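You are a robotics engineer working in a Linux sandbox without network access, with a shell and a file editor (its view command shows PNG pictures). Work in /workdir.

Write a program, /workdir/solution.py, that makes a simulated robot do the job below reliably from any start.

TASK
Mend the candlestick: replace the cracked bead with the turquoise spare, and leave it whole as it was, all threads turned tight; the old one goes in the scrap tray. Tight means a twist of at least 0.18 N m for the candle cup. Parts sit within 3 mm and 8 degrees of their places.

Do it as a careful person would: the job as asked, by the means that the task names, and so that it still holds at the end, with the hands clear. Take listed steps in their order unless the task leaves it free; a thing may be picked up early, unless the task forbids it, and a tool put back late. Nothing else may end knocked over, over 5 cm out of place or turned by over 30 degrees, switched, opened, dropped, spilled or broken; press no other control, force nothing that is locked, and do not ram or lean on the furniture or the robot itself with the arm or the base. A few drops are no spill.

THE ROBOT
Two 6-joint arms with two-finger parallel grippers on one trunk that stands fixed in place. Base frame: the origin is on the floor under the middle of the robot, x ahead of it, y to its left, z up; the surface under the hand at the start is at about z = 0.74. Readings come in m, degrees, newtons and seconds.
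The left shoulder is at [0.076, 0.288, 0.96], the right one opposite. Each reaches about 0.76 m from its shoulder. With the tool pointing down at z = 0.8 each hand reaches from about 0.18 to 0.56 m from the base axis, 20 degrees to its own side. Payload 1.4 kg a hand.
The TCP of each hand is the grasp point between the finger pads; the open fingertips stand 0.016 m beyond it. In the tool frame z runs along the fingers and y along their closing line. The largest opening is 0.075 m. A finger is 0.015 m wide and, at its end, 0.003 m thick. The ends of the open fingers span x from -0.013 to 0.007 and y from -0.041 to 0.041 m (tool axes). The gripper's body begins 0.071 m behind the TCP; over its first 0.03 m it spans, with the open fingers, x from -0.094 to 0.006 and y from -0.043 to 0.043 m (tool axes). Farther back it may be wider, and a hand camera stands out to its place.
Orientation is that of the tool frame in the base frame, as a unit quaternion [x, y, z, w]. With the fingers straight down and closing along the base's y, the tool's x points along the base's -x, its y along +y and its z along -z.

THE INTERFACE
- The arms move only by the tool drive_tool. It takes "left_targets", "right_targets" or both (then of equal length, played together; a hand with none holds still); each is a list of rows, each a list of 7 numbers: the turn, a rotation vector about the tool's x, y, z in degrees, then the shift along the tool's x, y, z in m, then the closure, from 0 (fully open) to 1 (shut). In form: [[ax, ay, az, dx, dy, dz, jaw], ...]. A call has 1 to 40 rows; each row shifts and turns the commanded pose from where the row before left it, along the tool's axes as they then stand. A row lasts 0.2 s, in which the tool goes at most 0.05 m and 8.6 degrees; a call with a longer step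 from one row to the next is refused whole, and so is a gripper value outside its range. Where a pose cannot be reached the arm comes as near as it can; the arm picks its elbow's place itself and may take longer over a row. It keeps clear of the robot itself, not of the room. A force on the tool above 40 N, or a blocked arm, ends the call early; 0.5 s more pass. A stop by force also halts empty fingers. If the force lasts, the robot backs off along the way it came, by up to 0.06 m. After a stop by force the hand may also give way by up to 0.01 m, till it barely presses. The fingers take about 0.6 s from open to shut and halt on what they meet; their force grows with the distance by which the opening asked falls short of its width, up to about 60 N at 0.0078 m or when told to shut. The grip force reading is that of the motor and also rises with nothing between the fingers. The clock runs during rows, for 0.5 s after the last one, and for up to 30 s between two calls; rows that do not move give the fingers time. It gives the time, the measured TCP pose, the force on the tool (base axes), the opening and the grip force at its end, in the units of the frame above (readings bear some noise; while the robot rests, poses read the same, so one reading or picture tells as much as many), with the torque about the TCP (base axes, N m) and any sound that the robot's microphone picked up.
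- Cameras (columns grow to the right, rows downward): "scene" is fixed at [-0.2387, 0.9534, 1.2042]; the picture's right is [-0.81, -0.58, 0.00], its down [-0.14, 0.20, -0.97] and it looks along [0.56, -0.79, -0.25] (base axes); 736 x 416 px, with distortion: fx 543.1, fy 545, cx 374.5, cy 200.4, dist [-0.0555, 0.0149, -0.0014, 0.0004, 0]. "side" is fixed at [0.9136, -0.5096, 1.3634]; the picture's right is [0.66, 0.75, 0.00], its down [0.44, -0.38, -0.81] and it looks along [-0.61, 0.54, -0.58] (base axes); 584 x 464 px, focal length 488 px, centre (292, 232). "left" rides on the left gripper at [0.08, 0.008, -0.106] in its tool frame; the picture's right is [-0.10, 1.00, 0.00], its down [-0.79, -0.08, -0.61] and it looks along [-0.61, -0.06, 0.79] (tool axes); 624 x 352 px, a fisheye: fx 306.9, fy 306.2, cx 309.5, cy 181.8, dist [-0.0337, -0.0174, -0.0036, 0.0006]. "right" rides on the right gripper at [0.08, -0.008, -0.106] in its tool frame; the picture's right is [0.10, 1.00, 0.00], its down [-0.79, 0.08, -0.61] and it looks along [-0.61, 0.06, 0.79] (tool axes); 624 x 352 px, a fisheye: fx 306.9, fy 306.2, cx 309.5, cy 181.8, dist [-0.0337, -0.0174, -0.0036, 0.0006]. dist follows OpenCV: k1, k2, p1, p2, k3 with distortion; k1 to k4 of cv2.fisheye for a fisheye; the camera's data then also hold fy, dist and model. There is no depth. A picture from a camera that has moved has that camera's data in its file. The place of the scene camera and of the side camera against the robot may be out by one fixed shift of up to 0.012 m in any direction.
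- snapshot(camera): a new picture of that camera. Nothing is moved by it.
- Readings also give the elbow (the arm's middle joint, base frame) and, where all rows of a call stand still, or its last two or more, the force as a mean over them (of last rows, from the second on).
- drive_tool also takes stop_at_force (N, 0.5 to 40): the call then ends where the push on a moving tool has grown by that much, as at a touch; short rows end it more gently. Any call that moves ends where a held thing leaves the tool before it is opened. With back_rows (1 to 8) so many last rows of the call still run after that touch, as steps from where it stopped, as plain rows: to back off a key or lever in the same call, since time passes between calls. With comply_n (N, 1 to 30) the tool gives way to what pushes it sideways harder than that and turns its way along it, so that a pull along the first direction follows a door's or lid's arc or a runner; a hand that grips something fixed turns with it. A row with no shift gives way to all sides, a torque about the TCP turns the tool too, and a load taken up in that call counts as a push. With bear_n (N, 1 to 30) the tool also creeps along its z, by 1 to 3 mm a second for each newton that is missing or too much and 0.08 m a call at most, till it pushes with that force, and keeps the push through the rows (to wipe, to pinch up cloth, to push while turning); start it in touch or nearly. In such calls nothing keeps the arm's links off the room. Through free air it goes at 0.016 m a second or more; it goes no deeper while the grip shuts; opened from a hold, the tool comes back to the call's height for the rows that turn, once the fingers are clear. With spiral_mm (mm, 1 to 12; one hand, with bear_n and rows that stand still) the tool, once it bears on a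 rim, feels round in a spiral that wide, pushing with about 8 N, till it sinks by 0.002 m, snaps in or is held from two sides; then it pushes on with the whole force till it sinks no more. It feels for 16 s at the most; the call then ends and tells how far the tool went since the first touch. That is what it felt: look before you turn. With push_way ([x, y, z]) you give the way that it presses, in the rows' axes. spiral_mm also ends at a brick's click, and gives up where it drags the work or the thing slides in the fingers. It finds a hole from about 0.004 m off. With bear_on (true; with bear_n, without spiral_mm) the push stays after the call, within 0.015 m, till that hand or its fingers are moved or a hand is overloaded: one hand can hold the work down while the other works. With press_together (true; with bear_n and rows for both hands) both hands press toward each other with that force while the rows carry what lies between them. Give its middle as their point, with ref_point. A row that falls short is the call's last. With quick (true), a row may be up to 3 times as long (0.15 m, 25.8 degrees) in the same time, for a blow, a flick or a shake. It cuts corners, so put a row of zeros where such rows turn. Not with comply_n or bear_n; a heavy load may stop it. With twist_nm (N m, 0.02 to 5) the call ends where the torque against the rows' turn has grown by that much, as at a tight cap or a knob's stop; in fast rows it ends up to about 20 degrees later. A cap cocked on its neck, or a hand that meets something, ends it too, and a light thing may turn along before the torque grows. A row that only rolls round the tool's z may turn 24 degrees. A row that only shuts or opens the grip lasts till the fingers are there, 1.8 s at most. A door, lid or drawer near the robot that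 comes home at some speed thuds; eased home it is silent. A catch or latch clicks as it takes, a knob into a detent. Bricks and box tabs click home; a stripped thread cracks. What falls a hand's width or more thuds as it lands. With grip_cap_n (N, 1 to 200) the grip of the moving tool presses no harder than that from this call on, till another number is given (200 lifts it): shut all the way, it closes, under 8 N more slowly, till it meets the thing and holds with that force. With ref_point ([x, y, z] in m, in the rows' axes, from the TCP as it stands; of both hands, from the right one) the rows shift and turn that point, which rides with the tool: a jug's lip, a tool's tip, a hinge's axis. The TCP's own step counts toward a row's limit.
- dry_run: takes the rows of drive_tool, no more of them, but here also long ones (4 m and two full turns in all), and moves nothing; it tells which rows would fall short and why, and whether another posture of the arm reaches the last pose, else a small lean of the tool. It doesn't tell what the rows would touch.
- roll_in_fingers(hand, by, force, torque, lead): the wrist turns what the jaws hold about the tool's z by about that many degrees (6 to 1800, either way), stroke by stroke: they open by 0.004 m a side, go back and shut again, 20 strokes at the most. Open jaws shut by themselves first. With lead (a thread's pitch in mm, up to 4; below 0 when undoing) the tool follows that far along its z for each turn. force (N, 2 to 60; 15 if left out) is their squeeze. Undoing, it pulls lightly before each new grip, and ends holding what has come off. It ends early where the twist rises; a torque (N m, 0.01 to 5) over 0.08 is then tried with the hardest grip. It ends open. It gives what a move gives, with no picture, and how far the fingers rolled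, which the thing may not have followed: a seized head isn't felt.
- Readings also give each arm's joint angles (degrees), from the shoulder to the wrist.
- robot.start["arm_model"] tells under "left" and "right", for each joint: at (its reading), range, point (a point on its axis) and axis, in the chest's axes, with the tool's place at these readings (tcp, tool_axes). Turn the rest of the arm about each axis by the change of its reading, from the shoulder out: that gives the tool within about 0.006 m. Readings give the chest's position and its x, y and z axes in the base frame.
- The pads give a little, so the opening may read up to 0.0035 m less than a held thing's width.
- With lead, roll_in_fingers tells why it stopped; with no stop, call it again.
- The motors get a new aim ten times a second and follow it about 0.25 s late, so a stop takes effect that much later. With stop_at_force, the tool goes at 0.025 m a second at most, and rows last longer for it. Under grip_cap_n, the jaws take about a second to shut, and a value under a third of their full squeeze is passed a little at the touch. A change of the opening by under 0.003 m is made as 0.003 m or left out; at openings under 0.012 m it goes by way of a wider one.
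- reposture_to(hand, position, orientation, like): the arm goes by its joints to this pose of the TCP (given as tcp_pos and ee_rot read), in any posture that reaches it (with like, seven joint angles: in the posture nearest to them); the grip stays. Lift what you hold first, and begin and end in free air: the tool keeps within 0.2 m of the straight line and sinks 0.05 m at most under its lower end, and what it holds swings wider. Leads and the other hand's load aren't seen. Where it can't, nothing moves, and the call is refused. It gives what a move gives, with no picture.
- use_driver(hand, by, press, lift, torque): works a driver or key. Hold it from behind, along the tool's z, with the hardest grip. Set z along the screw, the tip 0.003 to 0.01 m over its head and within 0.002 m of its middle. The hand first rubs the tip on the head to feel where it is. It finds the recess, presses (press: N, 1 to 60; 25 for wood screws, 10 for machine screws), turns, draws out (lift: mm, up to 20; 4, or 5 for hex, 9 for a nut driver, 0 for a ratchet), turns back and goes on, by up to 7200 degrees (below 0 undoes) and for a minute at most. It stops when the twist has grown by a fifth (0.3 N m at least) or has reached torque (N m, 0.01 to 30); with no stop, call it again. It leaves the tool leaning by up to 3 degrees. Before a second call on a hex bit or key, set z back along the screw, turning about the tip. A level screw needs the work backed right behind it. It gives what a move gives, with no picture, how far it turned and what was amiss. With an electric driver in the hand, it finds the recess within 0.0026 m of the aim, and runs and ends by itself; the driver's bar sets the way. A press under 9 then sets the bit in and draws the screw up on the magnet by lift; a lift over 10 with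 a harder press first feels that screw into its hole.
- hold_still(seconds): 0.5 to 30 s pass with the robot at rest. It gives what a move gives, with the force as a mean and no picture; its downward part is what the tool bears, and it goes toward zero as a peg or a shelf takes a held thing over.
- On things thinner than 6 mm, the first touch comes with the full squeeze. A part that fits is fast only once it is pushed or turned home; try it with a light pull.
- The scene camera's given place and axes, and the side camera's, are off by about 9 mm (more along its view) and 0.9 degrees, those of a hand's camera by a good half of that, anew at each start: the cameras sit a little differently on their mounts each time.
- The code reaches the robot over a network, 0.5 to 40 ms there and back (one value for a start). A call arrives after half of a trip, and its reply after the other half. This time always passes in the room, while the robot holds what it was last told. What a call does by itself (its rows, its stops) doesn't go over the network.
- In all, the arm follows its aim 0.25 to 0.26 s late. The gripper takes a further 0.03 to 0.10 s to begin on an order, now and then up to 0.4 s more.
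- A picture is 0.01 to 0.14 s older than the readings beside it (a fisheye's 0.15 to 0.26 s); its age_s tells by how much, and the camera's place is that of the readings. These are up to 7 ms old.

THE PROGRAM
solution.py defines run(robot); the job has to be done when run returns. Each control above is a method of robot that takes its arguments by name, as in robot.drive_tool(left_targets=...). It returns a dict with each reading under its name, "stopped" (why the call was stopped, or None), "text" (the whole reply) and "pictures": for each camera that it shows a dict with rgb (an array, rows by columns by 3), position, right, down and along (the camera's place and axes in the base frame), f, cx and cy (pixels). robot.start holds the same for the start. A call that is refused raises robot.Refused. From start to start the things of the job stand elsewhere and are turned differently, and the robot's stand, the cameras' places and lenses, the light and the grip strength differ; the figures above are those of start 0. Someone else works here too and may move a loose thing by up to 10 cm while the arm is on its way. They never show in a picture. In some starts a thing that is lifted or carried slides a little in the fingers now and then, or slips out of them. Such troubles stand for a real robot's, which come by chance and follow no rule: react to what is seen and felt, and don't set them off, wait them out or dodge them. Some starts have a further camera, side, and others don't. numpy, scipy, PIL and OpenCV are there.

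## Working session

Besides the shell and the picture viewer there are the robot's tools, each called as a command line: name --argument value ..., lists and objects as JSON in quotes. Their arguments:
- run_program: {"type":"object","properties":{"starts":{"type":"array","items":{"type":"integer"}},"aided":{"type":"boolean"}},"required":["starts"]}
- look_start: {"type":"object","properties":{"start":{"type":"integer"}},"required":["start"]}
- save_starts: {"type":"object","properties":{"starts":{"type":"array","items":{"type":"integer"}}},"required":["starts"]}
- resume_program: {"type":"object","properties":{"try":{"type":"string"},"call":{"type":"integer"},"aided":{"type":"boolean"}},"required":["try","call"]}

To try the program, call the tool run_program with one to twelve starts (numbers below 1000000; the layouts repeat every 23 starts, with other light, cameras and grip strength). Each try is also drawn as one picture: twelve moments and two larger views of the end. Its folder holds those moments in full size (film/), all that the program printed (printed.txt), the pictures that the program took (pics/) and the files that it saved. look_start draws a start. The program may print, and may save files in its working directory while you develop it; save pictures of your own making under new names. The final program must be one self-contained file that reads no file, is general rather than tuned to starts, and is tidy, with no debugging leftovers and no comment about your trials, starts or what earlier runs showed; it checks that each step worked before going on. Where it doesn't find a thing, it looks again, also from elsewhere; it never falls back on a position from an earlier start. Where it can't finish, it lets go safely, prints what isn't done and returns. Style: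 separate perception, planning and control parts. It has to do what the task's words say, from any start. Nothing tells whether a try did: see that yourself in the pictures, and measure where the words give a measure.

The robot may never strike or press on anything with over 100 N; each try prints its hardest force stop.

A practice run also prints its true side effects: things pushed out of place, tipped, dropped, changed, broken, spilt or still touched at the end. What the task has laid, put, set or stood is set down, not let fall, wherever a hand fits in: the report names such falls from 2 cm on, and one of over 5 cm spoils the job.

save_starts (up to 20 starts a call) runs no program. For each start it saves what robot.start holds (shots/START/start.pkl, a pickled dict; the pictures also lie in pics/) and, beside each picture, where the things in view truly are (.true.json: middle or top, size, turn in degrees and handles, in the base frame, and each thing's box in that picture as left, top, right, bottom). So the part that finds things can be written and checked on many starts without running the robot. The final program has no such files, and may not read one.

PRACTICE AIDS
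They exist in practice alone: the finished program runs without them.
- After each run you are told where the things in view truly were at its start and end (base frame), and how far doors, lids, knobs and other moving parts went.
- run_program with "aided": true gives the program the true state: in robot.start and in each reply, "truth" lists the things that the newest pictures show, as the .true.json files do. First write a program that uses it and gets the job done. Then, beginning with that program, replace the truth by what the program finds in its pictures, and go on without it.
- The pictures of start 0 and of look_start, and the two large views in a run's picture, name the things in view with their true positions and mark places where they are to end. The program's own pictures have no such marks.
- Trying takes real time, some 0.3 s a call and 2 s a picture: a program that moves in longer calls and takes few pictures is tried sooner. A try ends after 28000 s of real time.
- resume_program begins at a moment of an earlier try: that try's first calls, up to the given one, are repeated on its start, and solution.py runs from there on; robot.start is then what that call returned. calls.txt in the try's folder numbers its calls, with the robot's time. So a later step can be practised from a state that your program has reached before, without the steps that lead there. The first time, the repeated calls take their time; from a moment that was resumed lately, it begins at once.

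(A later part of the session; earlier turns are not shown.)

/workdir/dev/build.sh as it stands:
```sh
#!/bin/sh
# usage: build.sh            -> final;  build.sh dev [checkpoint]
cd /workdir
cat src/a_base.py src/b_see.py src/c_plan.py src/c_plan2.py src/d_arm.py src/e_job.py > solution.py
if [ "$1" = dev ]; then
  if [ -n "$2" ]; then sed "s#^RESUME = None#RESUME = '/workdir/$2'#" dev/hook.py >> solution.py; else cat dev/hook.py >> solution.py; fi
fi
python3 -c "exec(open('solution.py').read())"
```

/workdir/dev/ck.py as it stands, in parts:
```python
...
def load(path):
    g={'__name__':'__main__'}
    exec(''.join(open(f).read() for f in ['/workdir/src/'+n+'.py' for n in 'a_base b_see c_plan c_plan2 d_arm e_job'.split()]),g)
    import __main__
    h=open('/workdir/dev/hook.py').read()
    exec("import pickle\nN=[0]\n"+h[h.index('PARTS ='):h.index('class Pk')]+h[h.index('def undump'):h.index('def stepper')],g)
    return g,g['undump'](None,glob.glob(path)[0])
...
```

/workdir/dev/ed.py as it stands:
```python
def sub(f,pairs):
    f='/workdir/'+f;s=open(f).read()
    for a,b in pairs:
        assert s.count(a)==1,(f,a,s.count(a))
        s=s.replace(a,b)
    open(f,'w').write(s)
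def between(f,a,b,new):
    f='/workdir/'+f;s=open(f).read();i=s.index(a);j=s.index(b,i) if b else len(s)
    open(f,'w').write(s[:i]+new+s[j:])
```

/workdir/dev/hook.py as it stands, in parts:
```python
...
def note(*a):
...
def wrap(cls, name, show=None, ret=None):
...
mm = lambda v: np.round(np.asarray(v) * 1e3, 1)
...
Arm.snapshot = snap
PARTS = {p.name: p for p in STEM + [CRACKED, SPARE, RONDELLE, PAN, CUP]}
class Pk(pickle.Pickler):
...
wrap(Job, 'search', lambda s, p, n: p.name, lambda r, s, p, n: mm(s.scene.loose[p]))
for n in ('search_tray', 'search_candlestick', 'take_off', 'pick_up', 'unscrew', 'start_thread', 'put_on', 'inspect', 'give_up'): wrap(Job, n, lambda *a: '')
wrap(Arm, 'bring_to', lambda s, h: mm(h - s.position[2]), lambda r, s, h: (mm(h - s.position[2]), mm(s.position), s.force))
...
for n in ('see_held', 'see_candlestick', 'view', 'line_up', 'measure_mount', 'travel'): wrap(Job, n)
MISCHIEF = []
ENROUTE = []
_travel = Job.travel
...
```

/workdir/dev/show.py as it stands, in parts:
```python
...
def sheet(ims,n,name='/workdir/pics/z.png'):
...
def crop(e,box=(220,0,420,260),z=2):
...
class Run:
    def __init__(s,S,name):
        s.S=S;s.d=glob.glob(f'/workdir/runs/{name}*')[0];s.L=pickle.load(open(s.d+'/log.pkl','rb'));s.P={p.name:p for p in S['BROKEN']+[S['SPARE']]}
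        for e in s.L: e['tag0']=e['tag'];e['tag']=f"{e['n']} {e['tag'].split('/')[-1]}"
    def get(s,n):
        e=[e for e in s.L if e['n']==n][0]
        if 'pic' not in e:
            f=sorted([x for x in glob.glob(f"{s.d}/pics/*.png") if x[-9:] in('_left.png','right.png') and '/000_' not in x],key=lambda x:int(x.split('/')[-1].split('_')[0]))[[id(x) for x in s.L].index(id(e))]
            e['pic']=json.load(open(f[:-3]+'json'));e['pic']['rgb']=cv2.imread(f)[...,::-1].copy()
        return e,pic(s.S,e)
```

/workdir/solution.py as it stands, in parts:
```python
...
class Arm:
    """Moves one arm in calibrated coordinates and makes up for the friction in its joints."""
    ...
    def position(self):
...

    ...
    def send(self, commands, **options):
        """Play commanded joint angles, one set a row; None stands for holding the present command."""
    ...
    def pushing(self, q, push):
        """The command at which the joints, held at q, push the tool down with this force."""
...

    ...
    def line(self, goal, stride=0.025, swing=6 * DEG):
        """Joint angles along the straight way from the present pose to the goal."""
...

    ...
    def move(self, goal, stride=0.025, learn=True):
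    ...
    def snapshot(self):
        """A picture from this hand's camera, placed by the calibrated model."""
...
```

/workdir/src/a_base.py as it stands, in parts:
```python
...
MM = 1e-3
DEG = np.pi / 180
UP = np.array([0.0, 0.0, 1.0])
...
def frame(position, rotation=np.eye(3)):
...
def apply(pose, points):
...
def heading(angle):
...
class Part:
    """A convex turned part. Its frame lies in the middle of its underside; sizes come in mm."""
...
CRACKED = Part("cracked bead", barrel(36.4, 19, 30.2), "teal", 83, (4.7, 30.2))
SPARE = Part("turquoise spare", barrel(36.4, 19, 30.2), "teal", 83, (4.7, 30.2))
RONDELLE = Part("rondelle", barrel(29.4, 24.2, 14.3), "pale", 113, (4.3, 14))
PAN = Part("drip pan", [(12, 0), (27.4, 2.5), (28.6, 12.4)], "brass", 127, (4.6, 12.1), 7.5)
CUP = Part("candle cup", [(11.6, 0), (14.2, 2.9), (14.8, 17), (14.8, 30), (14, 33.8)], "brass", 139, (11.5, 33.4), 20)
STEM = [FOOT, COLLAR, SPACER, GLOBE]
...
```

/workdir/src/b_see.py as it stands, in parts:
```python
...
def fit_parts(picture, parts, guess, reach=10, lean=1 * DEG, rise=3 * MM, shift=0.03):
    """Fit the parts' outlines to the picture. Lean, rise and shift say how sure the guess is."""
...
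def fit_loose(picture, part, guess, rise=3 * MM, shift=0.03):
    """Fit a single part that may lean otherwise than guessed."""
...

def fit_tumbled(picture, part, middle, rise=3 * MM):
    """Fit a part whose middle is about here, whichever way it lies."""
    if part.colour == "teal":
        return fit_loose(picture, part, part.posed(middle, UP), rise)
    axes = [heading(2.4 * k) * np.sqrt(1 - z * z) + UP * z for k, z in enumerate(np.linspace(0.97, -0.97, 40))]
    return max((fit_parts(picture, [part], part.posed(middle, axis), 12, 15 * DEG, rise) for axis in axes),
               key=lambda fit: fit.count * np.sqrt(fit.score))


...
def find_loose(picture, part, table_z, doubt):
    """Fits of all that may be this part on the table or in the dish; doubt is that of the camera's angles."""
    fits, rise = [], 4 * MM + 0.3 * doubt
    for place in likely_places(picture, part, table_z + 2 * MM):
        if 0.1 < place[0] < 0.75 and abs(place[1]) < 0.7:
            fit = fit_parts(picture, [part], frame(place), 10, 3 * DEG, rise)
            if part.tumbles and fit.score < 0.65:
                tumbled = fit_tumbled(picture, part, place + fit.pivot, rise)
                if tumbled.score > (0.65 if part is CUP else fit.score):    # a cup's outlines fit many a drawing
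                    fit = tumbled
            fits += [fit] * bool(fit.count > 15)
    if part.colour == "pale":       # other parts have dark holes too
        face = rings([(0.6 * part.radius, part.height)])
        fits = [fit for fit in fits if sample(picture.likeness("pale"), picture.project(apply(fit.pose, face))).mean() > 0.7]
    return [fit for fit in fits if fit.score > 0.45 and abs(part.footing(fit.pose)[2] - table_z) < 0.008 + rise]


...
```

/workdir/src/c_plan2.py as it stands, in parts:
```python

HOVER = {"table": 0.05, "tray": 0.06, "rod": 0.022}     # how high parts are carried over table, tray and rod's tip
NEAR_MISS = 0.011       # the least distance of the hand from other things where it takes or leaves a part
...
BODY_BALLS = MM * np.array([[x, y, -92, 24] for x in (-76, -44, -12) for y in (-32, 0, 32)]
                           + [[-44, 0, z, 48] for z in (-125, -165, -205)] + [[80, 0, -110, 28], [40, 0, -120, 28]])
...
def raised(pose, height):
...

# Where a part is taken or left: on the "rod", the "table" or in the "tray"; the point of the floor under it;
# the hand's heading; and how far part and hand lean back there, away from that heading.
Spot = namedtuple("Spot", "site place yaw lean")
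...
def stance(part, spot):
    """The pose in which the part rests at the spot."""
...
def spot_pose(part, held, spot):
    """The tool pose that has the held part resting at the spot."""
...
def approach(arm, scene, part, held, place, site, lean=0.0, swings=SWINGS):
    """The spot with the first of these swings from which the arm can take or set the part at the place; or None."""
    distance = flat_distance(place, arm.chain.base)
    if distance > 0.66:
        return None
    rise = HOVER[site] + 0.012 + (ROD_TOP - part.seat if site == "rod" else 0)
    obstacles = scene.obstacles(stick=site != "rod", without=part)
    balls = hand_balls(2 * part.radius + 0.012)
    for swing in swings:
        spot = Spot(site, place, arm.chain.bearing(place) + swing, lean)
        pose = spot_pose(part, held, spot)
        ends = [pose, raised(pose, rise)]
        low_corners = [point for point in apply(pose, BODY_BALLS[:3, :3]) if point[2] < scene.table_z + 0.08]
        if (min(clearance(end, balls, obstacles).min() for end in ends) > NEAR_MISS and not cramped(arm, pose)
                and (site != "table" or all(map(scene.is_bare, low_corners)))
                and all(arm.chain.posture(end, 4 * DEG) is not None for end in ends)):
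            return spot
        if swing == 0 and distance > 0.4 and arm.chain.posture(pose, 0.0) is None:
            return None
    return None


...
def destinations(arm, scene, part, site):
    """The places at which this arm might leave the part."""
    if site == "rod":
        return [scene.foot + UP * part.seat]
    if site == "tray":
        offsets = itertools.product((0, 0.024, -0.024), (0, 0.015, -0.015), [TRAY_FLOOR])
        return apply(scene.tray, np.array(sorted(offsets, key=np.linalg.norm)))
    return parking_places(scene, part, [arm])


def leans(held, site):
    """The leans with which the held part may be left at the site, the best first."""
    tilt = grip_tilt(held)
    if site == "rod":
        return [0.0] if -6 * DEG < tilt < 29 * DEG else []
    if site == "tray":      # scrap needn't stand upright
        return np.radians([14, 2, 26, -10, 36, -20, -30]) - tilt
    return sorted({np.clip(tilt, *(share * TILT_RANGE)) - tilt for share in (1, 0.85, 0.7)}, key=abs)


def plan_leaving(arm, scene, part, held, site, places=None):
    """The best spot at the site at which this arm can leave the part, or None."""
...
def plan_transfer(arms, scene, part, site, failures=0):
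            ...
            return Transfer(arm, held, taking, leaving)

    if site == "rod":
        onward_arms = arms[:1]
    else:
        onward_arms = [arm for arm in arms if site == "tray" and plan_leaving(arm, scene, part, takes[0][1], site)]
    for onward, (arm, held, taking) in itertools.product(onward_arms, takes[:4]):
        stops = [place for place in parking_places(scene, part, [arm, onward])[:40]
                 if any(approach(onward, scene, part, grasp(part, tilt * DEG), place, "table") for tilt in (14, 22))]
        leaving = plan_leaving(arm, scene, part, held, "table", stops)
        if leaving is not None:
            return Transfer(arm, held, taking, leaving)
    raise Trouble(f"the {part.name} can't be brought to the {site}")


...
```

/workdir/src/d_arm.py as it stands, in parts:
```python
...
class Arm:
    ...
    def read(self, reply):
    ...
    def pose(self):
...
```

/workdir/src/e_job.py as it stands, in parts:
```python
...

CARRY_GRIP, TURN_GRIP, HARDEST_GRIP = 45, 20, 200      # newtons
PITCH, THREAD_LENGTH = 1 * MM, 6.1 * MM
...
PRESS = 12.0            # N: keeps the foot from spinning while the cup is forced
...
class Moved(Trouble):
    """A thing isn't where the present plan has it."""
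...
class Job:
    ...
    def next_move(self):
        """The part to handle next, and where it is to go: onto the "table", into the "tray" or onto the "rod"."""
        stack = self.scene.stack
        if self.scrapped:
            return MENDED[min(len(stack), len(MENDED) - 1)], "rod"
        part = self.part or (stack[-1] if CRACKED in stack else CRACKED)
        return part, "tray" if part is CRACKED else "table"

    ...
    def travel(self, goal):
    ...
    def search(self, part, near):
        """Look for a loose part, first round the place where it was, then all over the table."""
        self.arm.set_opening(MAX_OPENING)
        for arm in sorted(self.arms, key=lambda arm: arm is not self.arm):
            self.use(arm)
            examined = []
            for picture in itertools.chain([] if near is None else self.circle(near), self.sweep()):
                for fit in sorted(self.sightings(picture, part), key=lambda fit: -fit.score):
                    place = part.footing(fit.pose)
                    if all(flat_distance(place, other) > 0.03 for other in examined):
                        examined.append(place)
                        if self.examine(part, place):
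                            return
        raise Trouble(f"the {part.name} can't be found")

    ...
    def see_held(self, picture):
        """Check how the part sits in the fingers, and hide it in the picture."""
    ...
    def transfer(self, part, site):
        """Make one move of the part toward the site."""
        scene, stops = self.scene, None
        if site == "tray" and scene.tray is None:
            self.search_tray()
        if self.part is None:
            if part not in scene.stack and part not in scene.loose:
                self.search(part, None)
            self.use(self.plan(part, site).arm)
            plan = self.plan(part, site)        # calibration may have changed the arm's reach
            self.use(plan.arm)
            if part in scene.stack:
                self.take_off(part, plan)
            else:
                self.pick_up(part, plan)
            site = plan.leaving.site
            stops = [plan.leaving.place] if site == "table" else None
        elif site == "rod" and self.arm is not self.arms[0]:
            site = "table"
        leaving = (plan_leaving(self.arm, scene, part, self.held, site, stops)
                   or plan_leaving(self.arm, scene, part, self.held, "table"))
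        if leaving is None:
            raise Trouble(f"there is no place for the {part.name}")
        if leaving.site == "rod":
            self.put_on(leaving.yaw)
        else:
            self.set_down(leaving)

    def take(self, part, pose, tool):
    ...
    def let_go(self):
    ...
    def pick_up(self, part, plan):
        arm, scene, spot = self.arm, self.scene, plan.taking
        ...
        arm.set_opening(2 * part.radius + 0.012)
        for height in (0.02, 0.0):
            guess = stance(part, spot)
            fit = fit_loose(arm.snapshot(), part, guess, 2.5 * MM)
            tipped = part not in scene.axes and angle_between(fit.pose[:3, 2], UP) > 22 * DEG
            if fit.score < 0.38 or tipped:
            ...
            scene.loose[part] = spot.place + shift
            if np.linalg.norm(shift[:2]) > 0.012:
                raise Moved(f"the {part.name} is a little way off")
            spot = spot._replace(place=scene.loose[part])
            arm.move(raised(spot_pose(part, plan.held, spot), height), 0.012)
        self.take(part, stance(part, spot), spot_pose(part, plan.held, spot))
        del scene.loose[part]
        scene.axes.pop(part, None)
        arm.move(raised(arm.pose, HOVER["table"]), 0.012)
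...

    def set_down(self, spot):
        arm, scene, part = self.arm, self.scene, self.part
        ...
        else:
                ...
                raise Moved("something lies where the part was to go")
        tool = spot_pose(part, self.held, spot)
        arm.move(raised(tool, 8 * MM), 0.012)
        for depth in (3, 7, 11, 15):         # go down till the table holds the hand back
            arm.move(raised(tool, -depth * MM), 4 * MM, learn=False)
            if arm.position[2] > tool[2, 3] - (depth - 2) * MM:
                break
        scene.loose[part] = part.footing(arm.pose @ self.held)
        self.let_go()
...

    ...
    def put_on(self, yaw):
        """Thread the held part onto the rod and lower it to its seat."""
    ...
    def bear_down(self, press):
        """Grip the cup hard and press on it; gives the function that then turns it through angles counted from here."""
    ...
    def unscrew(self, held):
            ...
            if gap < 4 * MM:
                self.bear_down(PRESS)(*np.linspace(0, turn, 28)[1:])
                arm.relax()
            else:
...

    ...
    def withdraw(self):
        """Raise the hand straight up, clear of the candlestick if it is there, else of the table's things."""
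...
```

```bash
cd /workdir && for d in runs/035*; do echo -n "${d#runs/}: "; awk '/unscrew/{u=1} u&&/see_gap/{gsub(/[(),]/," ");for(i=1;i<=NF;i++) if($i=="->"){printf "%s ",$(i+1)}} u&&/lift_cup ->/{printf "[%s] ",$NF} /set_down|recover/{if(u){print ""; exit}}' $d/notes.txt; done | cut -c1-200; echo; grep -n "=====\|RAISED\|see_gap\|examine ->" runs/035_start210/notes.txt | sed -n '20,60p' | cut -c1-150; echo;  grep -n "=====\|RAISED\|see_gap\|lift_cup\|bring_to" runs/035_start216/notes.txt | sed -n '10,40p' | cut -c1-150
```

```text
035_start207: 1.2 1.6 1.8 2.4 2.7 3.1 3.6 4.1 4.4 4.8 5.3 5.7 6.1 6.5 7.0 6.7 [True] 
035_start208: 1.3 1.4 1.9 2.1 1.8 2.9 3.3 3.8 3.9 4.4 4.5 5.1 5.3 5.7 6.1 6.4 6.9 6.8 [False] 7.3 6.8 [True] 
035_start209: 1.1 1.4 1.9 2.3 2.7 3.0 3.5 3.9 4.4 4.8 5.3 5.6 6.0 6.6 6.9 7.0 [True] 
035_start210: 1.2 1.6 2.0 2.4 2.8 3.4 3.8 4.1 4.5 5.0 5.4 5.8 6.2 6.6 7.0 6.7 [True] 
035_start211: 1.2 1.6 1.9 2.3 2.7 3.3 3.6 4.2 4.6 5.0 5.4 5.8 6.2 6.7 6.6 [False] 7.1 6.8 [True] 
035_start212: 1.2 1.4 1.8 2.4 2.7 3.3 3.6 4.0 4.4 4.9 5.2 5.7 6.2 6.5 7.1 7.2 [True] 
035_start213: 1.1 1.5 2.0 2.5 2.9 3.4 3.7 4.1 4.5 5.0 5.4 5.7 6.3 6.6 6.9 [False] 7.1 8.8 [True] 
035_start214: 1.5 1.4 1.9 2.1 2.5 2.8 3.1 3.6 4.0 4.3 4.8 5.0 5.4 5.9 6.3 6.3 6.8 6.9 [True] 
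035_start215: 1.1 1.4 1.8 2.4 2.7 3.2 3.6 4.0 4.4 4.8 5.3 5.7 6.1 6.5 7.1 6.2 [True] 
035_start216: 1.2 0.9 inf 
035_start217: 1.1 1.5 2.0 2.4 2.7 3.3 3.7 4.0 4.5 5.0 5.4 5.8 6.3 6.6 7.2 [False] 7.0 7.5 [True] 
035_start218: 1.2 1.3 1.9 2.4 2.8 3.2 3.6 4.1 4.5 4.9 5.3 5.7 6.2 6.6 7.0 6.8 [True] 

63:[219] ===== transfer cracked bead tray cpu 18
71:[231]   set_down RAISED Moved the tray is a little way off
72:[231] ===== transfer cracked bead tray cpu 23
77:[239] ===== transfer turquoise spare rod cpu 25
96:[268]     see_gap -> ((-0.7), ([397.9, -95.5]))
97:[268] ===== transfer rondelle rod cpu 28
114:[292]     see_gap -> ((0.2), ([396.9, -96. ]))
115:[292] ===== transfer drip pan rod cpu 30
123:[302]     travel RAISED Stopped stopped in row 5 (right hand): the held thing left the tool; the commanded pose is now the measured one
124:[302] ===== recover drip pan cpu 31
127:[314]     examine -> (([231.6, -51.8, 754. ]), ([  0.,   0., 100.]))
129:[314] ===== transfer drip pan rod cpu 32
149:[363] ===== transfer drip pan rod cpu 38
157:[374]     travel RAISED Stopped stopped in row 5 (right hand): the held thing left the tool; the commanded pose is now the measured one
158:[374] ===== recover drip pan cpu 39
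161:[390]     examine -> False
163:[417]     examine -> (([336.3,  62.2, 753.6]), ([  0.,   0., 100.]))
165:[417] ===== transfer drip pan rod cpu 43
171:[432]   pick_up RAISED Stopped stopped in row 8 (right hand): the held thing left the tool; the commanded pose is now the measured one
172:[432] ===== recover drip pan cpu 43
175:[447]     examine -> False
177:[476]     examine -> (([331.1,  58.1, 754. ]), ([  0.,   0., 100.]))
179:[476] ===== transfer drip pan rod cpu 47
198:[507]     see_gap -> ((-4.5), ([397.5, -94.8]))
199:[507]   put_on RAISED Trouble the drip pan isn't on its seat
200:[507] ===== recover drip pan cpu 50
201:[512]   see_gap -> ((-6.1), ([397.1, -95.8]))
202:[512] ===== transfer candle cup rod cpu 51
237:[557]     see_gap -> ((13.2), ([396.8, -97. ]))
238:[557]   put_on RAISED Trouble the candle cup isn't on its seat
239:[557] ===== recover candle cup cpu 55
240:[562]   see_gap -> ((6.4), ([398.1, -98. ]))
241:[562] ===== tighten cpu 55
243:[570]     see_gap -> ((9.2), ([396.8, -97.9]))
244:[570]   line_up RAISED Trouble the candle cup doesn't show on the rod
245:[570] ===== recover candle cup cpu 56
246:[576]   see_gap -> ((6.6), ([396.6, -96.4]))
247:[576] ===== tighten cpu 57
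249:[584]   see_candlestick RAISED Moved the candlestick wasn't in its place
250:[584] ===== tighten cpu 58
252:[592]   see_candlestick RAISED Moved the candlestick wasn't in its place

31:[89]         see_gap -> ((0.9), ([ 448.4, -101.6]))
32:[98]         see_gap -> ((1.3), ([ 449. , -102.5]))
33:[106]         see_gap -> ((1.8), ([ 448.8, -102.2]))
34:[114]         see_gap -> ((2.2), ([ 448.6, -102.1]))
35:[122]         see_gap -> ((2.6), ([ 448.8, -102.6]))
36:[130]         see_gap -> ((3.0), ([ 449.2, -102.1]))
37:[140]         see_gap -> ((3.5), ([ 449.3, -102.7]))
38:[148]         see_gap -> ((4.0), ([ 448.8, -102. ]))
39:[157]         see_gap -> ((4.3), ([ 448.9, -102.3]))
40:[166]         see_gap -> ((4.8), ([ 449., -103.]))
41:[174]         see_gap -> ((5.3), ([ 448.6, -102.8]))
42:[182]         see_gap -> ((5.6), ([ 448.6, -103.3]))
43:[190]         see_gap -> ((6.1), ([ 448.4, -103.6]))
44:[198]         see_gap -> ((6.5), ([ 448.3, -102.9]))
45:[204]         see_gap -> ((6.9), ([ 448.1, -103.3]))
46:[209]         see_gap -> ((7.4), ([ 446.8, -102.2]))
47:[209]         bring_to 6.0
48:[212]         bring_to -> ((-1.2), ([ 446.1, -102.7,  925.9]), ([ 1.4,  1. , -0.6]))
50:[213]       lift_cup -> True
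56:[224] ===== transfer drip pan table cpu 18
66:[243] ===== transfer rondelle table cpu 19
76:[262] ===== transfer cracked bead tray cpu 20
86:[285] ===== transfer cracked bead tray cpu 23
104:[328]   set_down RAISED Moved the tray is a little way off
105:[328] ===== transfer cracked bead tray cpu 29
110:[337] ===== transfer turquoise spare rod cpu 29
129:[366]     see_gap -> ((-0.4), ([ 448.3, -101.9]))
130:[366] ===== transfer rondelle rod cpu 32
151:[394]     see_gap -> ((-0.8), ([ 448.9, -100.7]))
152:[394] ===== transfer drip pan rod cpu 34
185:[437]     see_gap -> ((-0.1), ([ 448.9, -101. ]))
```

```bash
cd /workdir && sed -n 12,31p runs/035_start216/notes.txt | cut -c1-170; grep -n "=====\|RAISED\|plan_transfer\|set_down \|examine\|TEXT" runs/035_start210/notes.txt | sed -n '/302/,/476/p' | cut -c1-150 | head -30; cat > /tmp/a.py <<'E'
from dev.show import *
S=src();globals().update({k:v for k,v in S.items() if k[0]!='_'})
R=Run(S,'035_start210');R2=Run(S,'035_start216');ims=[]
ns=[e['n'] for e in R.L]; ns2=[e['n'] for e in R2.L]
near=lambda ns,n:min(ns,key=lambda k:abs(k-n))
for n in (295,312,367,415,422,482):
    e,p=R.get(near(ns,n));ims.append(crop(e,(112,0,512,300),1))
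for n in (56,64,70):
    e,p=R2.get(near(ns2,n));ims.append(crop(e,(112,0,512,300),1))
sheet(ims,3)
E
python3 /tmp/a.py
```

```text
[40] ===== transfer candle cup table cpu 9
[40]   plan_transfer -> ('right', 'tilt', 14, 'yaw', 30, 'leans', 0, 0, 'table', ([ 360. , -240. ,  748.7]))
[40]   plan_transfer -> ('right', 'tilt', 14, 'yaw', 30, 'leans', 0, 0, 'table', ([ 360. , -240. ,  748.7]))
[40]   take_off 
[46]     unscrew 
[46]       stroke_ends -> [-75.  75.]
[48]         see_gap -> ((1.2), ([444. , -84.2]))
[57]         see_gap -> ((0.9), ([446.6, -91.5]))
[67]         see_gap -> ((inf), ([ 448.4, -102.1]))
[67]       line_up RAISED Trouble the candle cup doesn't show on the rod
[67] ===== recover candle cup cpu 11
[73]   see_gap -> ((-0.0), ([ 448.1, -100.7]))
[73] ===== transfer candle cup table cpu 11
[73]   plan_transfer -> ('right', 'tilt', 14, 'yaw', 27, 'leans', 0, 0, 'table', ([ 360. , -260. ,  748.7]))
[73]   plan_transfer -> ('right', 'tilt', 14, 'yaw', 27, 'leans', 0, 0, 'table', ([ 360. , -260. ,  748.7]))
[73]   take_off 
[79]     unscrew 
[79]       stroke_ends -> [-75.  75.]
[81]         see_gap -> ((0.4), ([ 448.3, -101.9]))
[89]         see_gap -> ((0.9), ([ 448.4, -101.6]))
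123:[302]     travel RAISED Stopped stopped in row 5 (right hand): the held thing left the tool; the commanded pose is now the measured one
124:[302] ===== recover drip pan cpu 31
126:[308]     examine [231.3 -52.3 753.6]
127:[314]     examine -> (([231.6, -51.8, 754. ]), ([  0.,   0., 100.]))
129:[314] ===== transfer drip pan rod cpu 32
130:[314]   plan_transfer -> ('left', 'tilt', 26, 'yaw', -164, 'leans', 0, 0, 'table', ([260. , -40. , 754.1]))
141:[340]   plan_transfer -> ('left', 'tilt', 26, 'yaw', -162, 'leans', 0, 0, 'table', ([300. ,  80. , 754.1]))
145:[354]   set_down (([300. ,  80. , 754.1]), 0, 0, 'table')
148:[363]   set_down -> [ 3.2 -3.2 -3.6]
149:[363] ===== transfer drip pan rod cpu 38
150:[363]   plan_transfer -> ('right', 'tilt', 14, 'yaw', 57, 'leans', 0, 0, 'rod', ([396.9, -96. , 881.1]))
151:[364]   plan_transfer -> ('right', 'tilt', 14, 'yaw', 57, 'leans', 0, 0, 'rod', ([396.9, -96. , 881.1]))
157:[374]     travel RAISED Stopped stopped in row 5 (right hand): the held thing left the tool; the commanded pose is now the measured one
158:[374] ===== recover drip pan cpu 39
160:[384]     examine [333.9  56.8 753.6]
161:[390]     examine -> False
162:[411]     examine [334.3  63.1 753. ]
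163:[417]     examine -> (([336.3,  62.2, 753.6]), ([  0.,   0., 100.]))
165:[417] ===== transfer drip pan rod cpu 43
166:[417]   plan_transfer -> ('right', 'tilt', 18, 'yaw', 53, 'leans', 0, 0, 'rod', ([396.9, -96. , 881.1]))
167:[418]   plan_transfer -> ('right', 'tilt', 18, 'yaw', 53, 'leans', 0, 0, 'rod', ([396.9, -96. , 881.1]))
171:[432]   pick_up RAISED Stopped stopped in row 8 (right hand): the held thing left the tool; the commanded pose is now the measured one
172:[432] ===== recover drip pan cpu 43
174:[441]     examine [333.7  50.6 755.1]
175:[447]     examine -> False
176:[470]     examine [330.9  59.7 754.4]
177:[476]     examine -> (([331.1,  58.1, 754. ]), ([  0.,   0., 100.]))
```

View /workdir/pics/z.png

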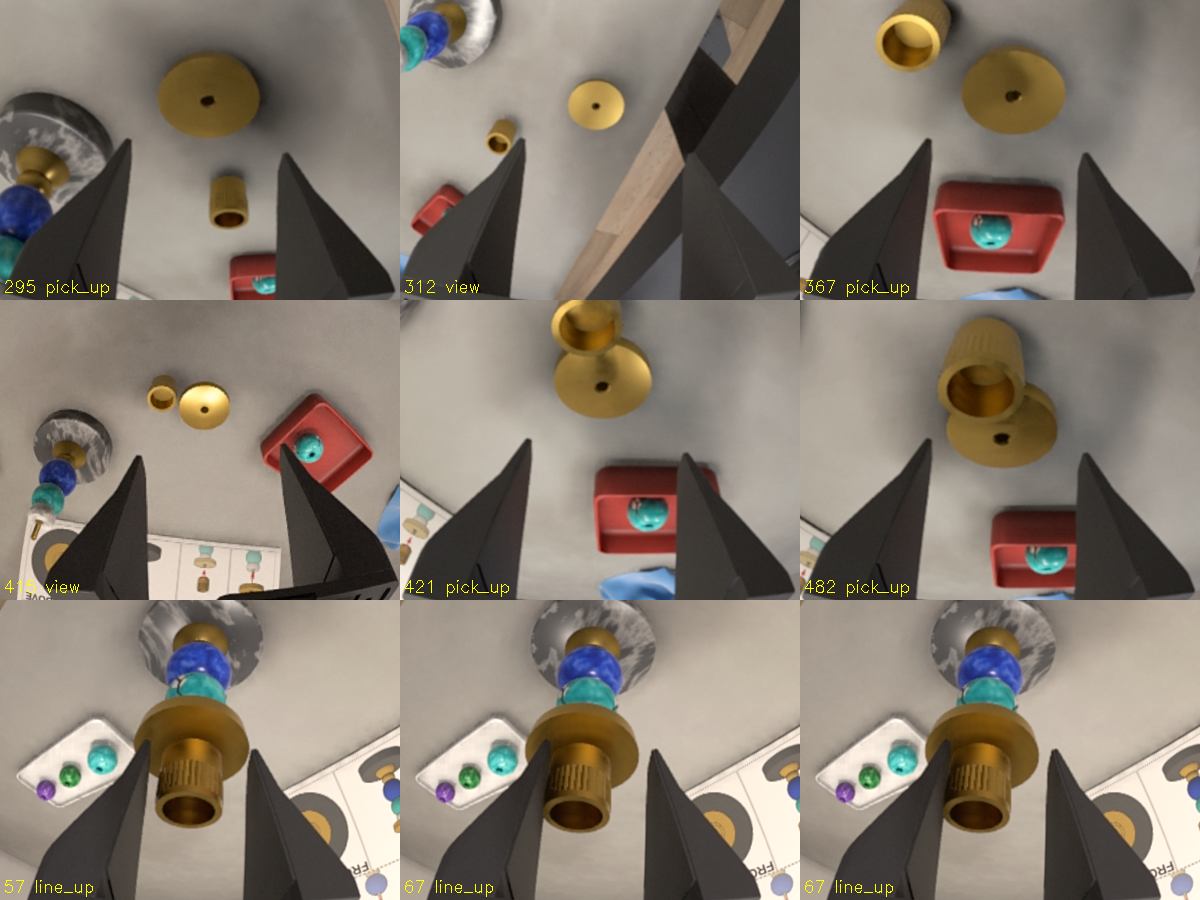

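```bash
cd /workdir && cat > /tmp/a.py <<'E'
from dev.show import *
import re,os
S=src();globals().update({k:v for k,v in S.items() if k[0]!='_'})
UPT = Part("drip pan", [(28.6, 0), (27.4, 9.9), (12, 12.4)], "brass", 127, (4.6, 12.4), 5)
for d in ['033_start185','033_start188','035_start210']+[os.path.basename(x) for x in sorted(glob.glob('runs/035*')+glob.glob('runs/031*')[::2]) if '210' not in x]:
    R=Run(S,d);N=open(R.d+'/notes.txt').read()
    spans=[(int(m[1]),m[2]) for m in re.finditer(r'\[(\d+)\] +===== (\w+ \w+ ?\w*)',N)]
    out=[]
    for e in R.L:
        cur=[s for s in spans if s[0]<e['n']]
        if not cur or cur[-1][1]!='transfer drip pan' or not e['tag0'].endswith('pick_up') or e['part']: continue
        e,p=R.get(e['n'])
        tcp=e['tool'][:3,3]; g=frame(np.r_[apply(e['tool'],UP*.011)[:2],e['foot'][2]])
        r=[]
        for part in (PAN,UPT):
            f=fit_parts(p,[part],g,16,2*DEG,2.5*MM); f=fit_parts(p,[part],frame(f.pose[:3,3]),6,1*DEG,2.5*MM); r.append(f)
        out.append(f"{e['n']}: {r[0].score:.2f}/{r[1].score:.2f}")
    print(d,' | '.join(out))
E
python3 /tmp/a.py
```

```text
033_start185 524: 0.62/0.90 | 526: 0.64/0.88 | 546: 0.63/0.90 | 548: 0.59/0.91
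033_start188 406: 0.62/0.87 | 408: 0.59/0.89
035_start210 295: 0.82/0.54 | 297: 0.86/0.56 | 343: 0.88/0.65 | 345: 0.81/0.63 | 367: 0.82/0.52 | 369: 0.87/0.61 | 421: 0.44/0.66 | 423: 0.45/0.65 | 480: 0.43/0.67 | 482: 0.48/0.69
031_start153 391: 0.85/0.56 | 393: 0.88/0.58
031_start163 405: 0.82/0.56 | 407: 0.87/0.56
031_start164 360: 0.78/0.55 | 362: 0.83/0.56
031_start170 359: 0.78/0.53 | 361: 0.81/0.57 | 379: 0.78/0.53 | 381: 0.78/0.54
031_start174 
031_start177 379: 0.85/0.54 | 381: 0.84/0.58
035_start207 341: 0.85/0.55 | 343: 0.87/0.56
035_start208 341: 0.80/0.52 | 343: 0.85/0.56
035_start209 287: 0.85/0.57 | 289: 0.89/0.58
035_start211 298: 0.85/0.60 | 300: 0.87/0.59
035_start212 335: 0.77/0.56 | 337: 0.84/0.59
035_start213 374: 0.71/0.47 | 376: 0.77/0.49
035_start214 377: 0.80/0.56 | 379: 0.82/0.58
035_start215 299: 0.84/0.58 | 301: 0.88/0.59
035_start216 397: 0.79/0.54 | 399: 0.88/0.57
035_start217 327: 0.79/0.54 | 329: 0.84/0.54
035_start218 292: 0.83/0.57 | 294: 0.85/0.55
```

```bash
cd /workdir && cat > /tmp/e.py <<'E'
import sys; sys.path.insert(0,'/workdir/dev')
from ed import *
sub('src/a_base.py',[('''CUP = Part("candle cup"''','''UPTURNED_PAN = Part("upturned drip pan", [(28.6, 0), (27.4, 9.9), (12, 12.4)], "brass", 127, (4.6, 12.4), 7)
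CUP = Part("candle cup"''')])
sub('src/b_see.py',[('''def fit_tumbled(picture''','''def is_upturned(picture, pose):
    """Whether the drip pan, seen from close by at about this pose, lies upside down."""
    right, wrong = (fit_parts(picture, [side], frame(pose[:3, 3]), 8, 1 * DEG, 2.5 * MM) for side in (PAN, UPTURNED_PAN))
    return wrong.score > right.score + 0.1


def fit_tumbled(picture'''),
('''            fit = fit_parts(picture, [part], frame(place), 10, 3 * DEG, rise)
''','''            fit = max((fit_parts(picture, [side], frame(place), 10, 3 * DEG, rise)
                       for side in [part] + [UPTURNED_PAN] * (part is PAN)), key=lambda fit: fit.score)
''')])
sub('src/c_plan2.py',[
('''HOVER = {"table": 0.05, "tray": 0.06, "rod": 0.022}     # how high parts are carried over table, tray and rod's tip''',
'''HOVER = {"table": 0.05, "rim": 0.03, "tray": 0.06, "rod": 0.022}    # how high parts are carried over each site'''),
('''# Where a part is taken or left: on the "rod", the "table" or in the "tray"; the point of the floor under it;
# the hand's heading; and how far part and hand lean back there, away from that heading.''',
'''# Where a part is taken or left: the site (on the "rod", on the "table", there on its "rim", or in the "tray");
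# the point of the floor under it; the hand's heading; and how far part and hand lean back, away from that heading.'''),
('''        low_corners = [point for point in apply(pose, BODY_BALLS[:3, :3]) if point[2] < scene.table_z + 0.08]
''','''        low_points = [point for point in apply(pose, BODY_BALLS[[0, 1, 2, -2], :3]) if point[2] < scene.table_z + 0.07]
'''),
('''(site != "table" or all(map(scene.is_bare, low_corners)))''','''(site in ("rod", "tray") or all(map(scene.is_bare, low_points)))'''),
('''    if site == "tray":      # scrap''','''    if site == "rim":
        return [lean for lean in np.radians([52, 47, 42]) - tilt if lean > 72 * DEG]
    if site == "tray":      # scrap'''),
('''    if site == "rod":
        onward_arms = arms[:1]
    else:
        onward_arms = [arm for arm in arms if site == "tray" and plan_leaving(arm, scene, part, takes[0][1], site)]
''','''    onward_arms, tilts = arms[:1], (14, 22)
    if site == "rim":
        onward_arms, tilts = arms, (-32,)
    elif site != "rod":
        onward_arms = [arm for arm in arms if site == "tray" and plan_leaving(arm, scene, part, takes[0][1], site)]
'''),
('''for tilt in (14, 22))]''','''for tilt in tilts)]'''),
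])
sub('src/e_job.py',[
('CARRY_GRIP, TURN_GRIP, HARDEST_GRIP = 45, 20, 200      # newtons','LOOSE_GRIP, TURN_GRIP, CARRY_GRIP, HARDEST_GRIP = 2, 20, 45, 200    # newtons'),
('''        """The part to handle next, and where it is to go: onto the "table", into the "tray" or onto the "rod"."""
        stack = self.scene.stack
''','''        """The part to handle next, and the site where it is to go."""
        stack = self.scene.stack
        if UPTURNED_PAN in (self.part, *self.scene.loose):
            return UPTURNED_PAN, "rim"
'''),
('''        """Look for a loose part, first round the place where it was, then all over the table."""
''','''        """Look for a loose part, first round the place where it was, then all over the table."""
        part = PAN if part is UPTURNED_PAN else part    # which side is up only shows from close by
'''),
('''            self.put_on(leaving.yaw)
        else:''','''            self.put_on(leaving.yaw)
        elif leaving.site == "rim":
            self.tip_over(leaving)
        else:'''),
('''            guess = stance(part, spot)
            fit = fit_loose(arm.snapshot(), part, guess, 2.5 * MM)
''','''            picture, guess = arm.snapshot(), stance(part, spot)
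            fit = fit_loose(picture, part, guess, 2.5 * MM)
'''),
('''            if np.linalg.norm(shift[:2]) > 0.012:
                raise Moved(f"the {part.name} is a little way off")
''','''            if np.linalg.norm(shift[:2]) > 0.012:
                raise Moved(f"the {part.name} is a little way off")
            if part is PAN and is_upturned(picture, fit.pose):
                scene.loose[UPTURNED_PAN] = scene.loose.pop(PAN)
                self.withdraw()
                raise Moved("the drip pan lies upside down")
'''),
('''        tool = spot_pose(part, self.held, spot)
        arm.move(raised(tool, 8 * MM), 0.012)
        for depth in (3, 7, 11, 15):         # go down till the table holds the hand back
            arm.move(raised(tool, -depth * MM), 4 * MM, learn=False)
            if arm.position[2] > tool[2, 3] - (depth - 2) * MM:
                break
        scene.loose[part]''','''        self.touch_down(spot)
        scene.loose[part]'''),
('''    def set_down(self, spot):''','''    def touch_down(self, spot):
        """Lower the held part till the floor holds the hand back."""
        arm, tool = self.arm, spot_pose(self.part, self.held, spot)
        arm.move(raised(tool, 8 * MM), 0.012)
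        for depth in (3, 7, 11, 15):
            arm.move(raised(tool, -depth * MM), 4 * MM, learn=False)
            if arm.position[2] > tool[2, 3] - (depth - 2) * MM:
                break

    def tip_over(self, spot):
        """Stand the held pan on its rim, and roll it on between loosened fingers till it falls on its other side."""
        arm, back = self.arm, -heading(spot.yaw)
        self.travel(raised(spot_pose(self.part, self.held, spot), HOVER[spot.site]))
        self.see_held(arm.snapshot())
        self.touch_down(spot)
        arm.grip(LOOSE_GRIP)
        arm.move(frame(back * 0.022 - UP * 4 * MM) @ arm.pose, 4 * MM, learn=False)
        self.let_go()
        self.withdraw()
        self.search(PAN, spot.place + back * 0.03)

    def set_down(self, spot):'''),
('''                self.bear_down(PRESS)(*np.linspace(0, turn, 28)[1:])
''','''                still_tight = np.sum(undone < lead + 0.5 * MM) * (gap < 0.5 * MM)
                self.bear_down(PRESS + 4 * min(still_tight, 2) + 2 * (gap < 0.5 * MM))(*np.linspace(0, turn, 28)[1:])
'''),
])
sub('dev/hook.py',[("STEM + [CRACKED, SPARE, RONDELLE, PAN, CUP]}","STEM + [CRACKED, SPARE, RONDELLE, PAN, UPTURNED_PAN, CUP]}"),
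("'put_on', 'inspect'","'put_on', 'tip_over', 'inspect'"),
("MISCHIEF = []\n","""STOP_AT = None
_nm = Job.next_move
def nm(s):
    r = _nm(s)
    if STOP_AT and STOP_AT in r[0].name: raise SystemError('stop')
    return r
Job.next_move = nm
wrap(None, 'is_upturned', ret=lambda r, *a: r)
_grip = Arm.grip
def grip(s, f):
    _grip(s, f)
    if TAG and TAG[-1] == 'tip_over': note('grip', f, mm(s.opening), s.squeeze, s.force, mm(s.position)); s.snapshot()
Arm.grip = grip
_lg = Job.let_go
def lg(s):
    if TAG and TAG[-1] == 'tip_over': note('dragged', mm(s.arm.opening), s.arm.squeeze, s.arm.force, mm(s.arm.position)); s.arm.snapshot(); _lg(s); s.arm.snapshot()
    else: _lg(s)
Job.let_go = lg
MISCHIEF = []
""")])
sub('dev/show.py',[("S['BROKEN']+[S['SPARE']]","S['BROKEN']+[S['SPARE'],S['UPTURNED_PAN']]")])
E
python3 /tmp/e.py && ls runs/033_start188/ck* runs/033_start185/ck* | xargs -n1 basename | tr '\n' ' '; sh dev/build.sh dev runs/033_start188/ck403.pkl && sed -i "s/^STOP_AT = None/STOP_AT = 'cup'/" solution.py
```

```text
ck220.pkl ck231.pkl ck243.pkl ck259.pkl ck283.pkl ck296.pkl ck301.pkl ck321.pkl ck337.pkl ck355.pkl ck369.pkl ck381.pkl ck40.pkl ck405.pkl ck442.pkl ck454.pkl ck465.pkl ck495.pkl ck542.pkl ck588.pkl ck594.pkl ck605.pkl ck618.pkl ck629.pkl ck637.pkl ck649.pkl ck651.pkl ck663.pkl ck674.pkl ck687.pkl ck185.pkl ck204.pkl ck222.pkl ck236.pkl ck254.pkl ck266.pkl ck277.pkl ck286.pkl ck298.pkl ck311.pkl ck322.pkl ck350.pkl ck364.pkl ck375.pkl ck40.pkl ck403.pkl ck432.pkl ck445.pkl ck456.pkl ck475.pkl ck515.pkl ck520.pkl ck528.pkl ck534.pkl ck542.pkl ck548.pkl ck553.pkl ck558.pkl ck566.pkl ck572.pkl 
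```

resume_program --try "033_start188" --call 403

```text
start 188: the program ran to its end; ended at 1056 s after 207 calls; force stops 0; side effects: cracked bead was dropped, not set down; picture: runs/036_start188/film.png
truly, at the start (base frame, m): candlestick foot middle [0.473, -0.21, 0.814], turned 98.0 degrees; brass spacer middle [0.473, -0.21, 0.78], turned 98.0 degrees; lapis globe middle [0.473, -0.21, 0.804], turned 98.0 degrees; turquoise spare middle [0.369, -0.408, 0.759], turned 94.0 degrees; howlite rondelle middle [0.473, -0.21, 0.86], turned 98.0 degrees; drip pan middle [0.473, -0.21, 0.873], turned 98.0 degrees; candle cup middle [0.473, -0.21, 0.896], turned 98.0 degrees; cracked bead middle [0.473, -0.21, 0.838], turned 98.0 degrees; scrap tray top [0.278, -0.016, 0.744], turned -123.0 degrees; polishing cloth middle [0.48, 0.35, 0.758], its own corners [[0.532, 0.426, 0.741], [0.481, 0.433, 0.748], [0.457, 0.256, 0.741], [0.563, 0.336, 0.753]], 29% lying open; malachite spare middle [0.373, -0.472, 0.756], turned 94.0 degrees; spares dish middle [0.373, -0.468, 0.746], turned -86.0 degrees; scrap tray middle [0.278, -0.016, 0.755], turned -123.0 degrees; amethyst spare middle [0.378, -0.532, 0.756], turned 94.0 degrees; candlestick leaflet middle [0.647, -0.235, 0.873], turned -90.0 degrees
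truly, at the end (base frame, m): 
Setback: the drip pan lies upside down.
Setback: the drip pan lies upside down.
Setback: the drip pan lies upside down.
Setback: the drip pan lies upside down.
Setback: the drip pan lies upside down.
Setback: stopped in row 7 (right hand): the held thing left the tool; the commanded pose is now the measured one.
nd
    self.recover(doubtful)
    ~~~~~~~~~~~~^^^^^^^^^^
  File "solution.py", line 2097, in g
    try: return f(s, *a)
                ~^^^^^^^
  File "solution.py", line 1985, in recover
    self.search(part, np.r_[last[:2], scene.table_z])
    ~~~~~~~~~~~^^^^^^^^^^^^^^^^^^^^^^^^^^^^^^^^^^^^^^
  File "solution.py", line 2056, in g
    if ret: note(name, '->', ret(r, *a, **k))
                             ~~~^^^^^^^^^^^^
  File "solution.py", line 2108, in <lambda>
    wrap(Job, 'search', lambda s, p, n: p.name, lambda r, s, p, n: mm(s.scene.loose[p]))
                                                                      ~~~~~~~~~~~~~^^^
KeyError: <<run_path>.Part object at 0x7f21017dd250>

calls 610 pics 61 cpu 21
```

```bash
cd /workdir && grep -v "fit_held" runs/036_start188/notes.txt | cut -c1-170 | head -48; cat > /tmp/a.py <<'E'
from dev.show import *
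S=src()
R=Run(S,'036_start188')
print([(e['n'],e['tag0'].split('/')[-1]) for e in R.L][:20])
E
python3 /tmp/a.py
```

```text
[403] ===== transfer drip pan rod cpu 1
[403]   plan_transfer -> ('right', 'tilt', 14, 'yaw', -48, 'leans', 0, 0, 'rod', ([ 471. , -207.7,  874.2]))
[403]   plan_transfer -> ('right', 'tilt', 14, 'yaw', -48, 'leans', 0, 0, 'rod', ([ 471. , -207.7,  874.2]))
[403]   pick_up 
[406]     is_upturned -> True
[406]   pick_up RAISED Moved the drip pan lies upside down
[406] ===== transfer upturned drip pan rim cpu 2
[406]   plan_transfer -> ('right', 'tilt', -24, 'yaw', 112, 'leans', 0, 76, 'rim', ([ 360. , -100. ,  747.2]))
[406]   plan_transfer -> ('right', 'tilt', -24, 'yaw', 112, 'leans', 0, 76, 'rim', ([ 360. , -100. ,  747.2]))
[406]   pick_up 
[419]     take -> ((53.5), ([ 0.3, -1.2,  1.7]))
[421]   tip_over 
[427]     grip 2 54.3 6.2 [-1.1  0.4 -1. ] [ 354.5 -104.2  781.1]
[429]     dragged 54.3 6.3 [ 0.5  0.2 -0.2] [ 338.9 -114.6  780.7]
[430]     let_go (([-117. ,  103.7,   26.1]), ([ 0.5,  0.2, -0.2]))
[434]     search drip pan
[437]       examine [366.1 -91.3 746.5]
[443]       examine -> (([366.7, -91.9, 746.7]), ([  0.,   0., 100.]))
[443]     search -> [366.7 -91.9 746.7]
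[443] ===== transfer drip pan rod cpu 4
[443]   plan_transfer -> ('right', 'tilt', 14, 'yaw', 34, 'leans', 0, 0, 'rod', ([ 471. , -207.7,  874.2]))
[443]   plan_transfer -> ('right', 'tilt', 14, 'yaw', 34, 'leans', 0, 0, 'rod', ([ 471. , -207.7,  874.2]))
[443]   pick_up 
[446]     is_upturned -> True
[446]   pick_up RAISED Moved the drip pan lies upside down
[446] ===== transfer upturned drip pan rim cpu 5
[446]   plan_transfer -> ('right', 'tilt', -24, 'yaw', 79, 'leans', 0, 76, 'rim', ([ 360. , -100. ,  747.2]))
[446]   plan_transfer -> ('right', 'tilt', -24, 'yaw', 79, 'leans', 0, 76, 'rim', ([ 360. , -100. ,  747.2]))
[446]   pick_up 
[459]     take -> ((53.5), ([1.3, 2. , 2.2]))
[461]   tip_over 
[467]     grip 2 54.0 6.5 [-0.2 -1.3  0.9] [ 353.6 -104.2  784.8]
[469]     dragged 54.0 6.3 [-0.5 -1.2  2.8] [ 337.3 -115.   784.2]
[470]     let_go (([-118.6,  103.2,   25.7]), ([-0.5, -1.2,  2.8]))
[474]     search drip pan
[477]       examine [356.7 -96.8 746.4]
[483]       examine -> (([358. , -97.6, 746.4]), ([  0.,   0., 100.]))
[483]     search -> [358.  -97.6 746.4]
[483] ===== transfer drip pan rod cpu 8
[483]   plan_transfer -> ('right', 'tilt', 14, 'yaw', 34, 'leans', 0, 0, 'rod', ([ 471. , -207.7,  874.2]))
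[483]   plan_transfer -> ('right', 'tilt', 14, 'yaw', 34, 'leans', 0, 0, 'rod', ([ 471. , -207.7,  874.2]))
[483]   pick_up 
[486]     is_upturned -> True
[486]   pick_up RAISED Moved the drip pan lies upside down
[486] ===== transfer upturned drip pan rim cpu 8
[486]   plan_transfer -> ('right', 'tilt', -24, 'yaw', 64, 'leans', 0, 76, 'rim', ([ 360. , -100. ,  747.2]))
[486]   plan_transfer -> ('right', 'tilt', -24, 'yaw', 64, 'leans', 0, 76, 'rim', ([ 360. , -100. ,  747.2]))
[486]   pick_up 
[(406, 'pick_up'), (409, 'pick_up'), (411, 'pick_up'), (421, 'pick_up'), (423, 'tip_over'), (428, 'tip_over'), (430, 'tip_over'), (433, 'tip_over'), (437, 'view'), (439, 'view'), (441, 'view'), (443, 'view'), (446, 'pick_up'), (449, 'pick_up'), (451, 'pick_up'), (461, 'pick_up'), (463, 'tip_over'), (468, 'tip_over'), (470, 'tip_over'), (473, 'tip_over')]
```

```bash
cd /workdir && cat > /tmp/a.py <<'E'
from dev.show import *
S=src()
R=Run(S,'036_start188');ims=[]
for n in (411,421,423,428,430,433):
    e,p=R.get(n);ims.append(crop(e,(132,30,492,300),1.1))
sheet(ims,3)
E
python3 /tmp/a.py; grep "fit_held" runs/036_start188/notes.txt | head -5
```

```text
[421]       fit_held -> ((0.89), ([-0.3,  0.3, -0.3]), 0)
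[423]       fit_held -> ((0.82), ([ 0.5, -0.1, -0.6]), 0)
[461]       fit_held -> ((0.89), ([-0.2,  0.5, -0.3]), 0)
[463]       fit_held -> ((0.83), ([ 0.2, -0.1, -0.2]), 0)
[501]       fit_held -> ((0.82), ([ 0.2,  0.2, -0.7]), 0)
```

View /workdir/pics/z.png

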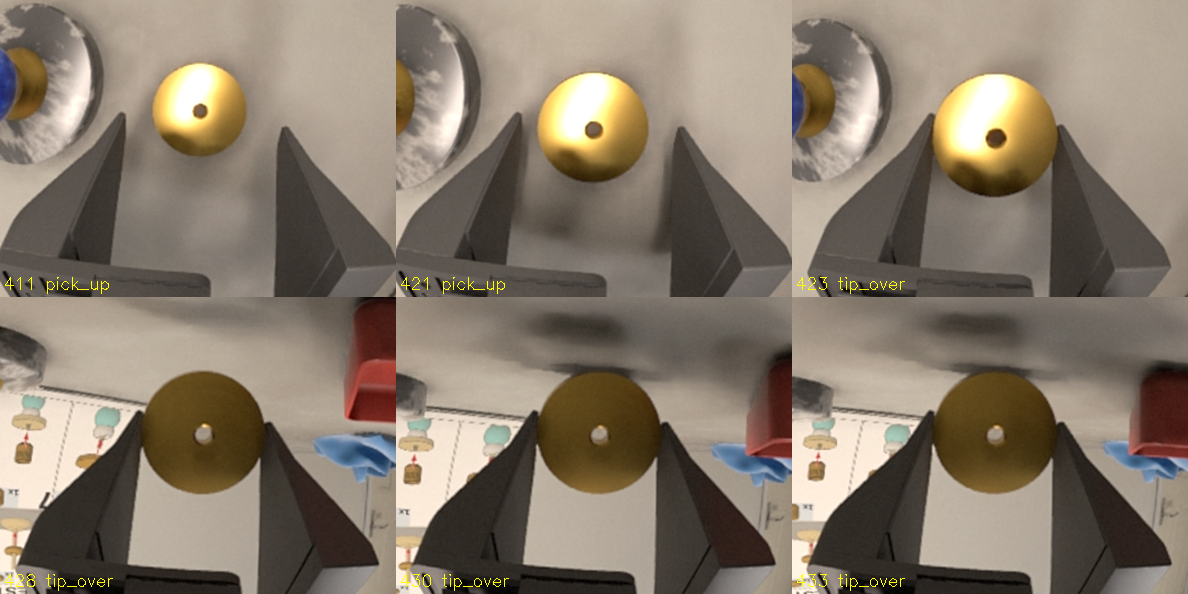

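```bash
cd /workdir && cat > /tmp/e.py <<'E'
import sys; sys.path.insert(0,'/workdir/dev')
from ed import *
sub('dev/hook.py',[("lambda r, s, p, n: mm(s.scene.loose[p]))","lambda r, s, p, n: mm(list(s.scene.loose.values())[-1]))")])
sub('dev/show.py',[("[[id(x) for x in s.L].index(id(e))]","[[id(x) for x in s.L].index(id(e))-len(s.L)]")])
E
python3 /tmp/e.py; sh dev/build.sh dev runs/033_start188/ck403.pkl && cat >> solution.py <<'E'
def tip_over(self, spot):
    TAG.append('tip_over')
    arm, back = self.arm, -heading(spot.yaw)
    self.travel(raised(spot_pose(self.part, self.held, spot), HOVER[spot.site]))
    self.touch_down(spot)
    arm.grip(1)
    start = arm.pose
    for k, (d, press) in enumerate([(0, 3), (8, 3), (16, 5), (24, 5), (32, 7), (40, 7)]):
        path = arm.line(frame(back * d * MM) @ start, 3 * MM)
        try: arm.send([arm.pushing(q, press) for q in path + path[-1:]])
        except Stopped as e: print(e)
        print(d, press, mm(arm.position - start[:3, 3]), mm(arm.opening), arm.squeeze, arm.force); arm.snapshot()
    self.let_go()
    raise SystemError('stop')
Job.tip_over = tip_over
E
```

```text
(no output)
```

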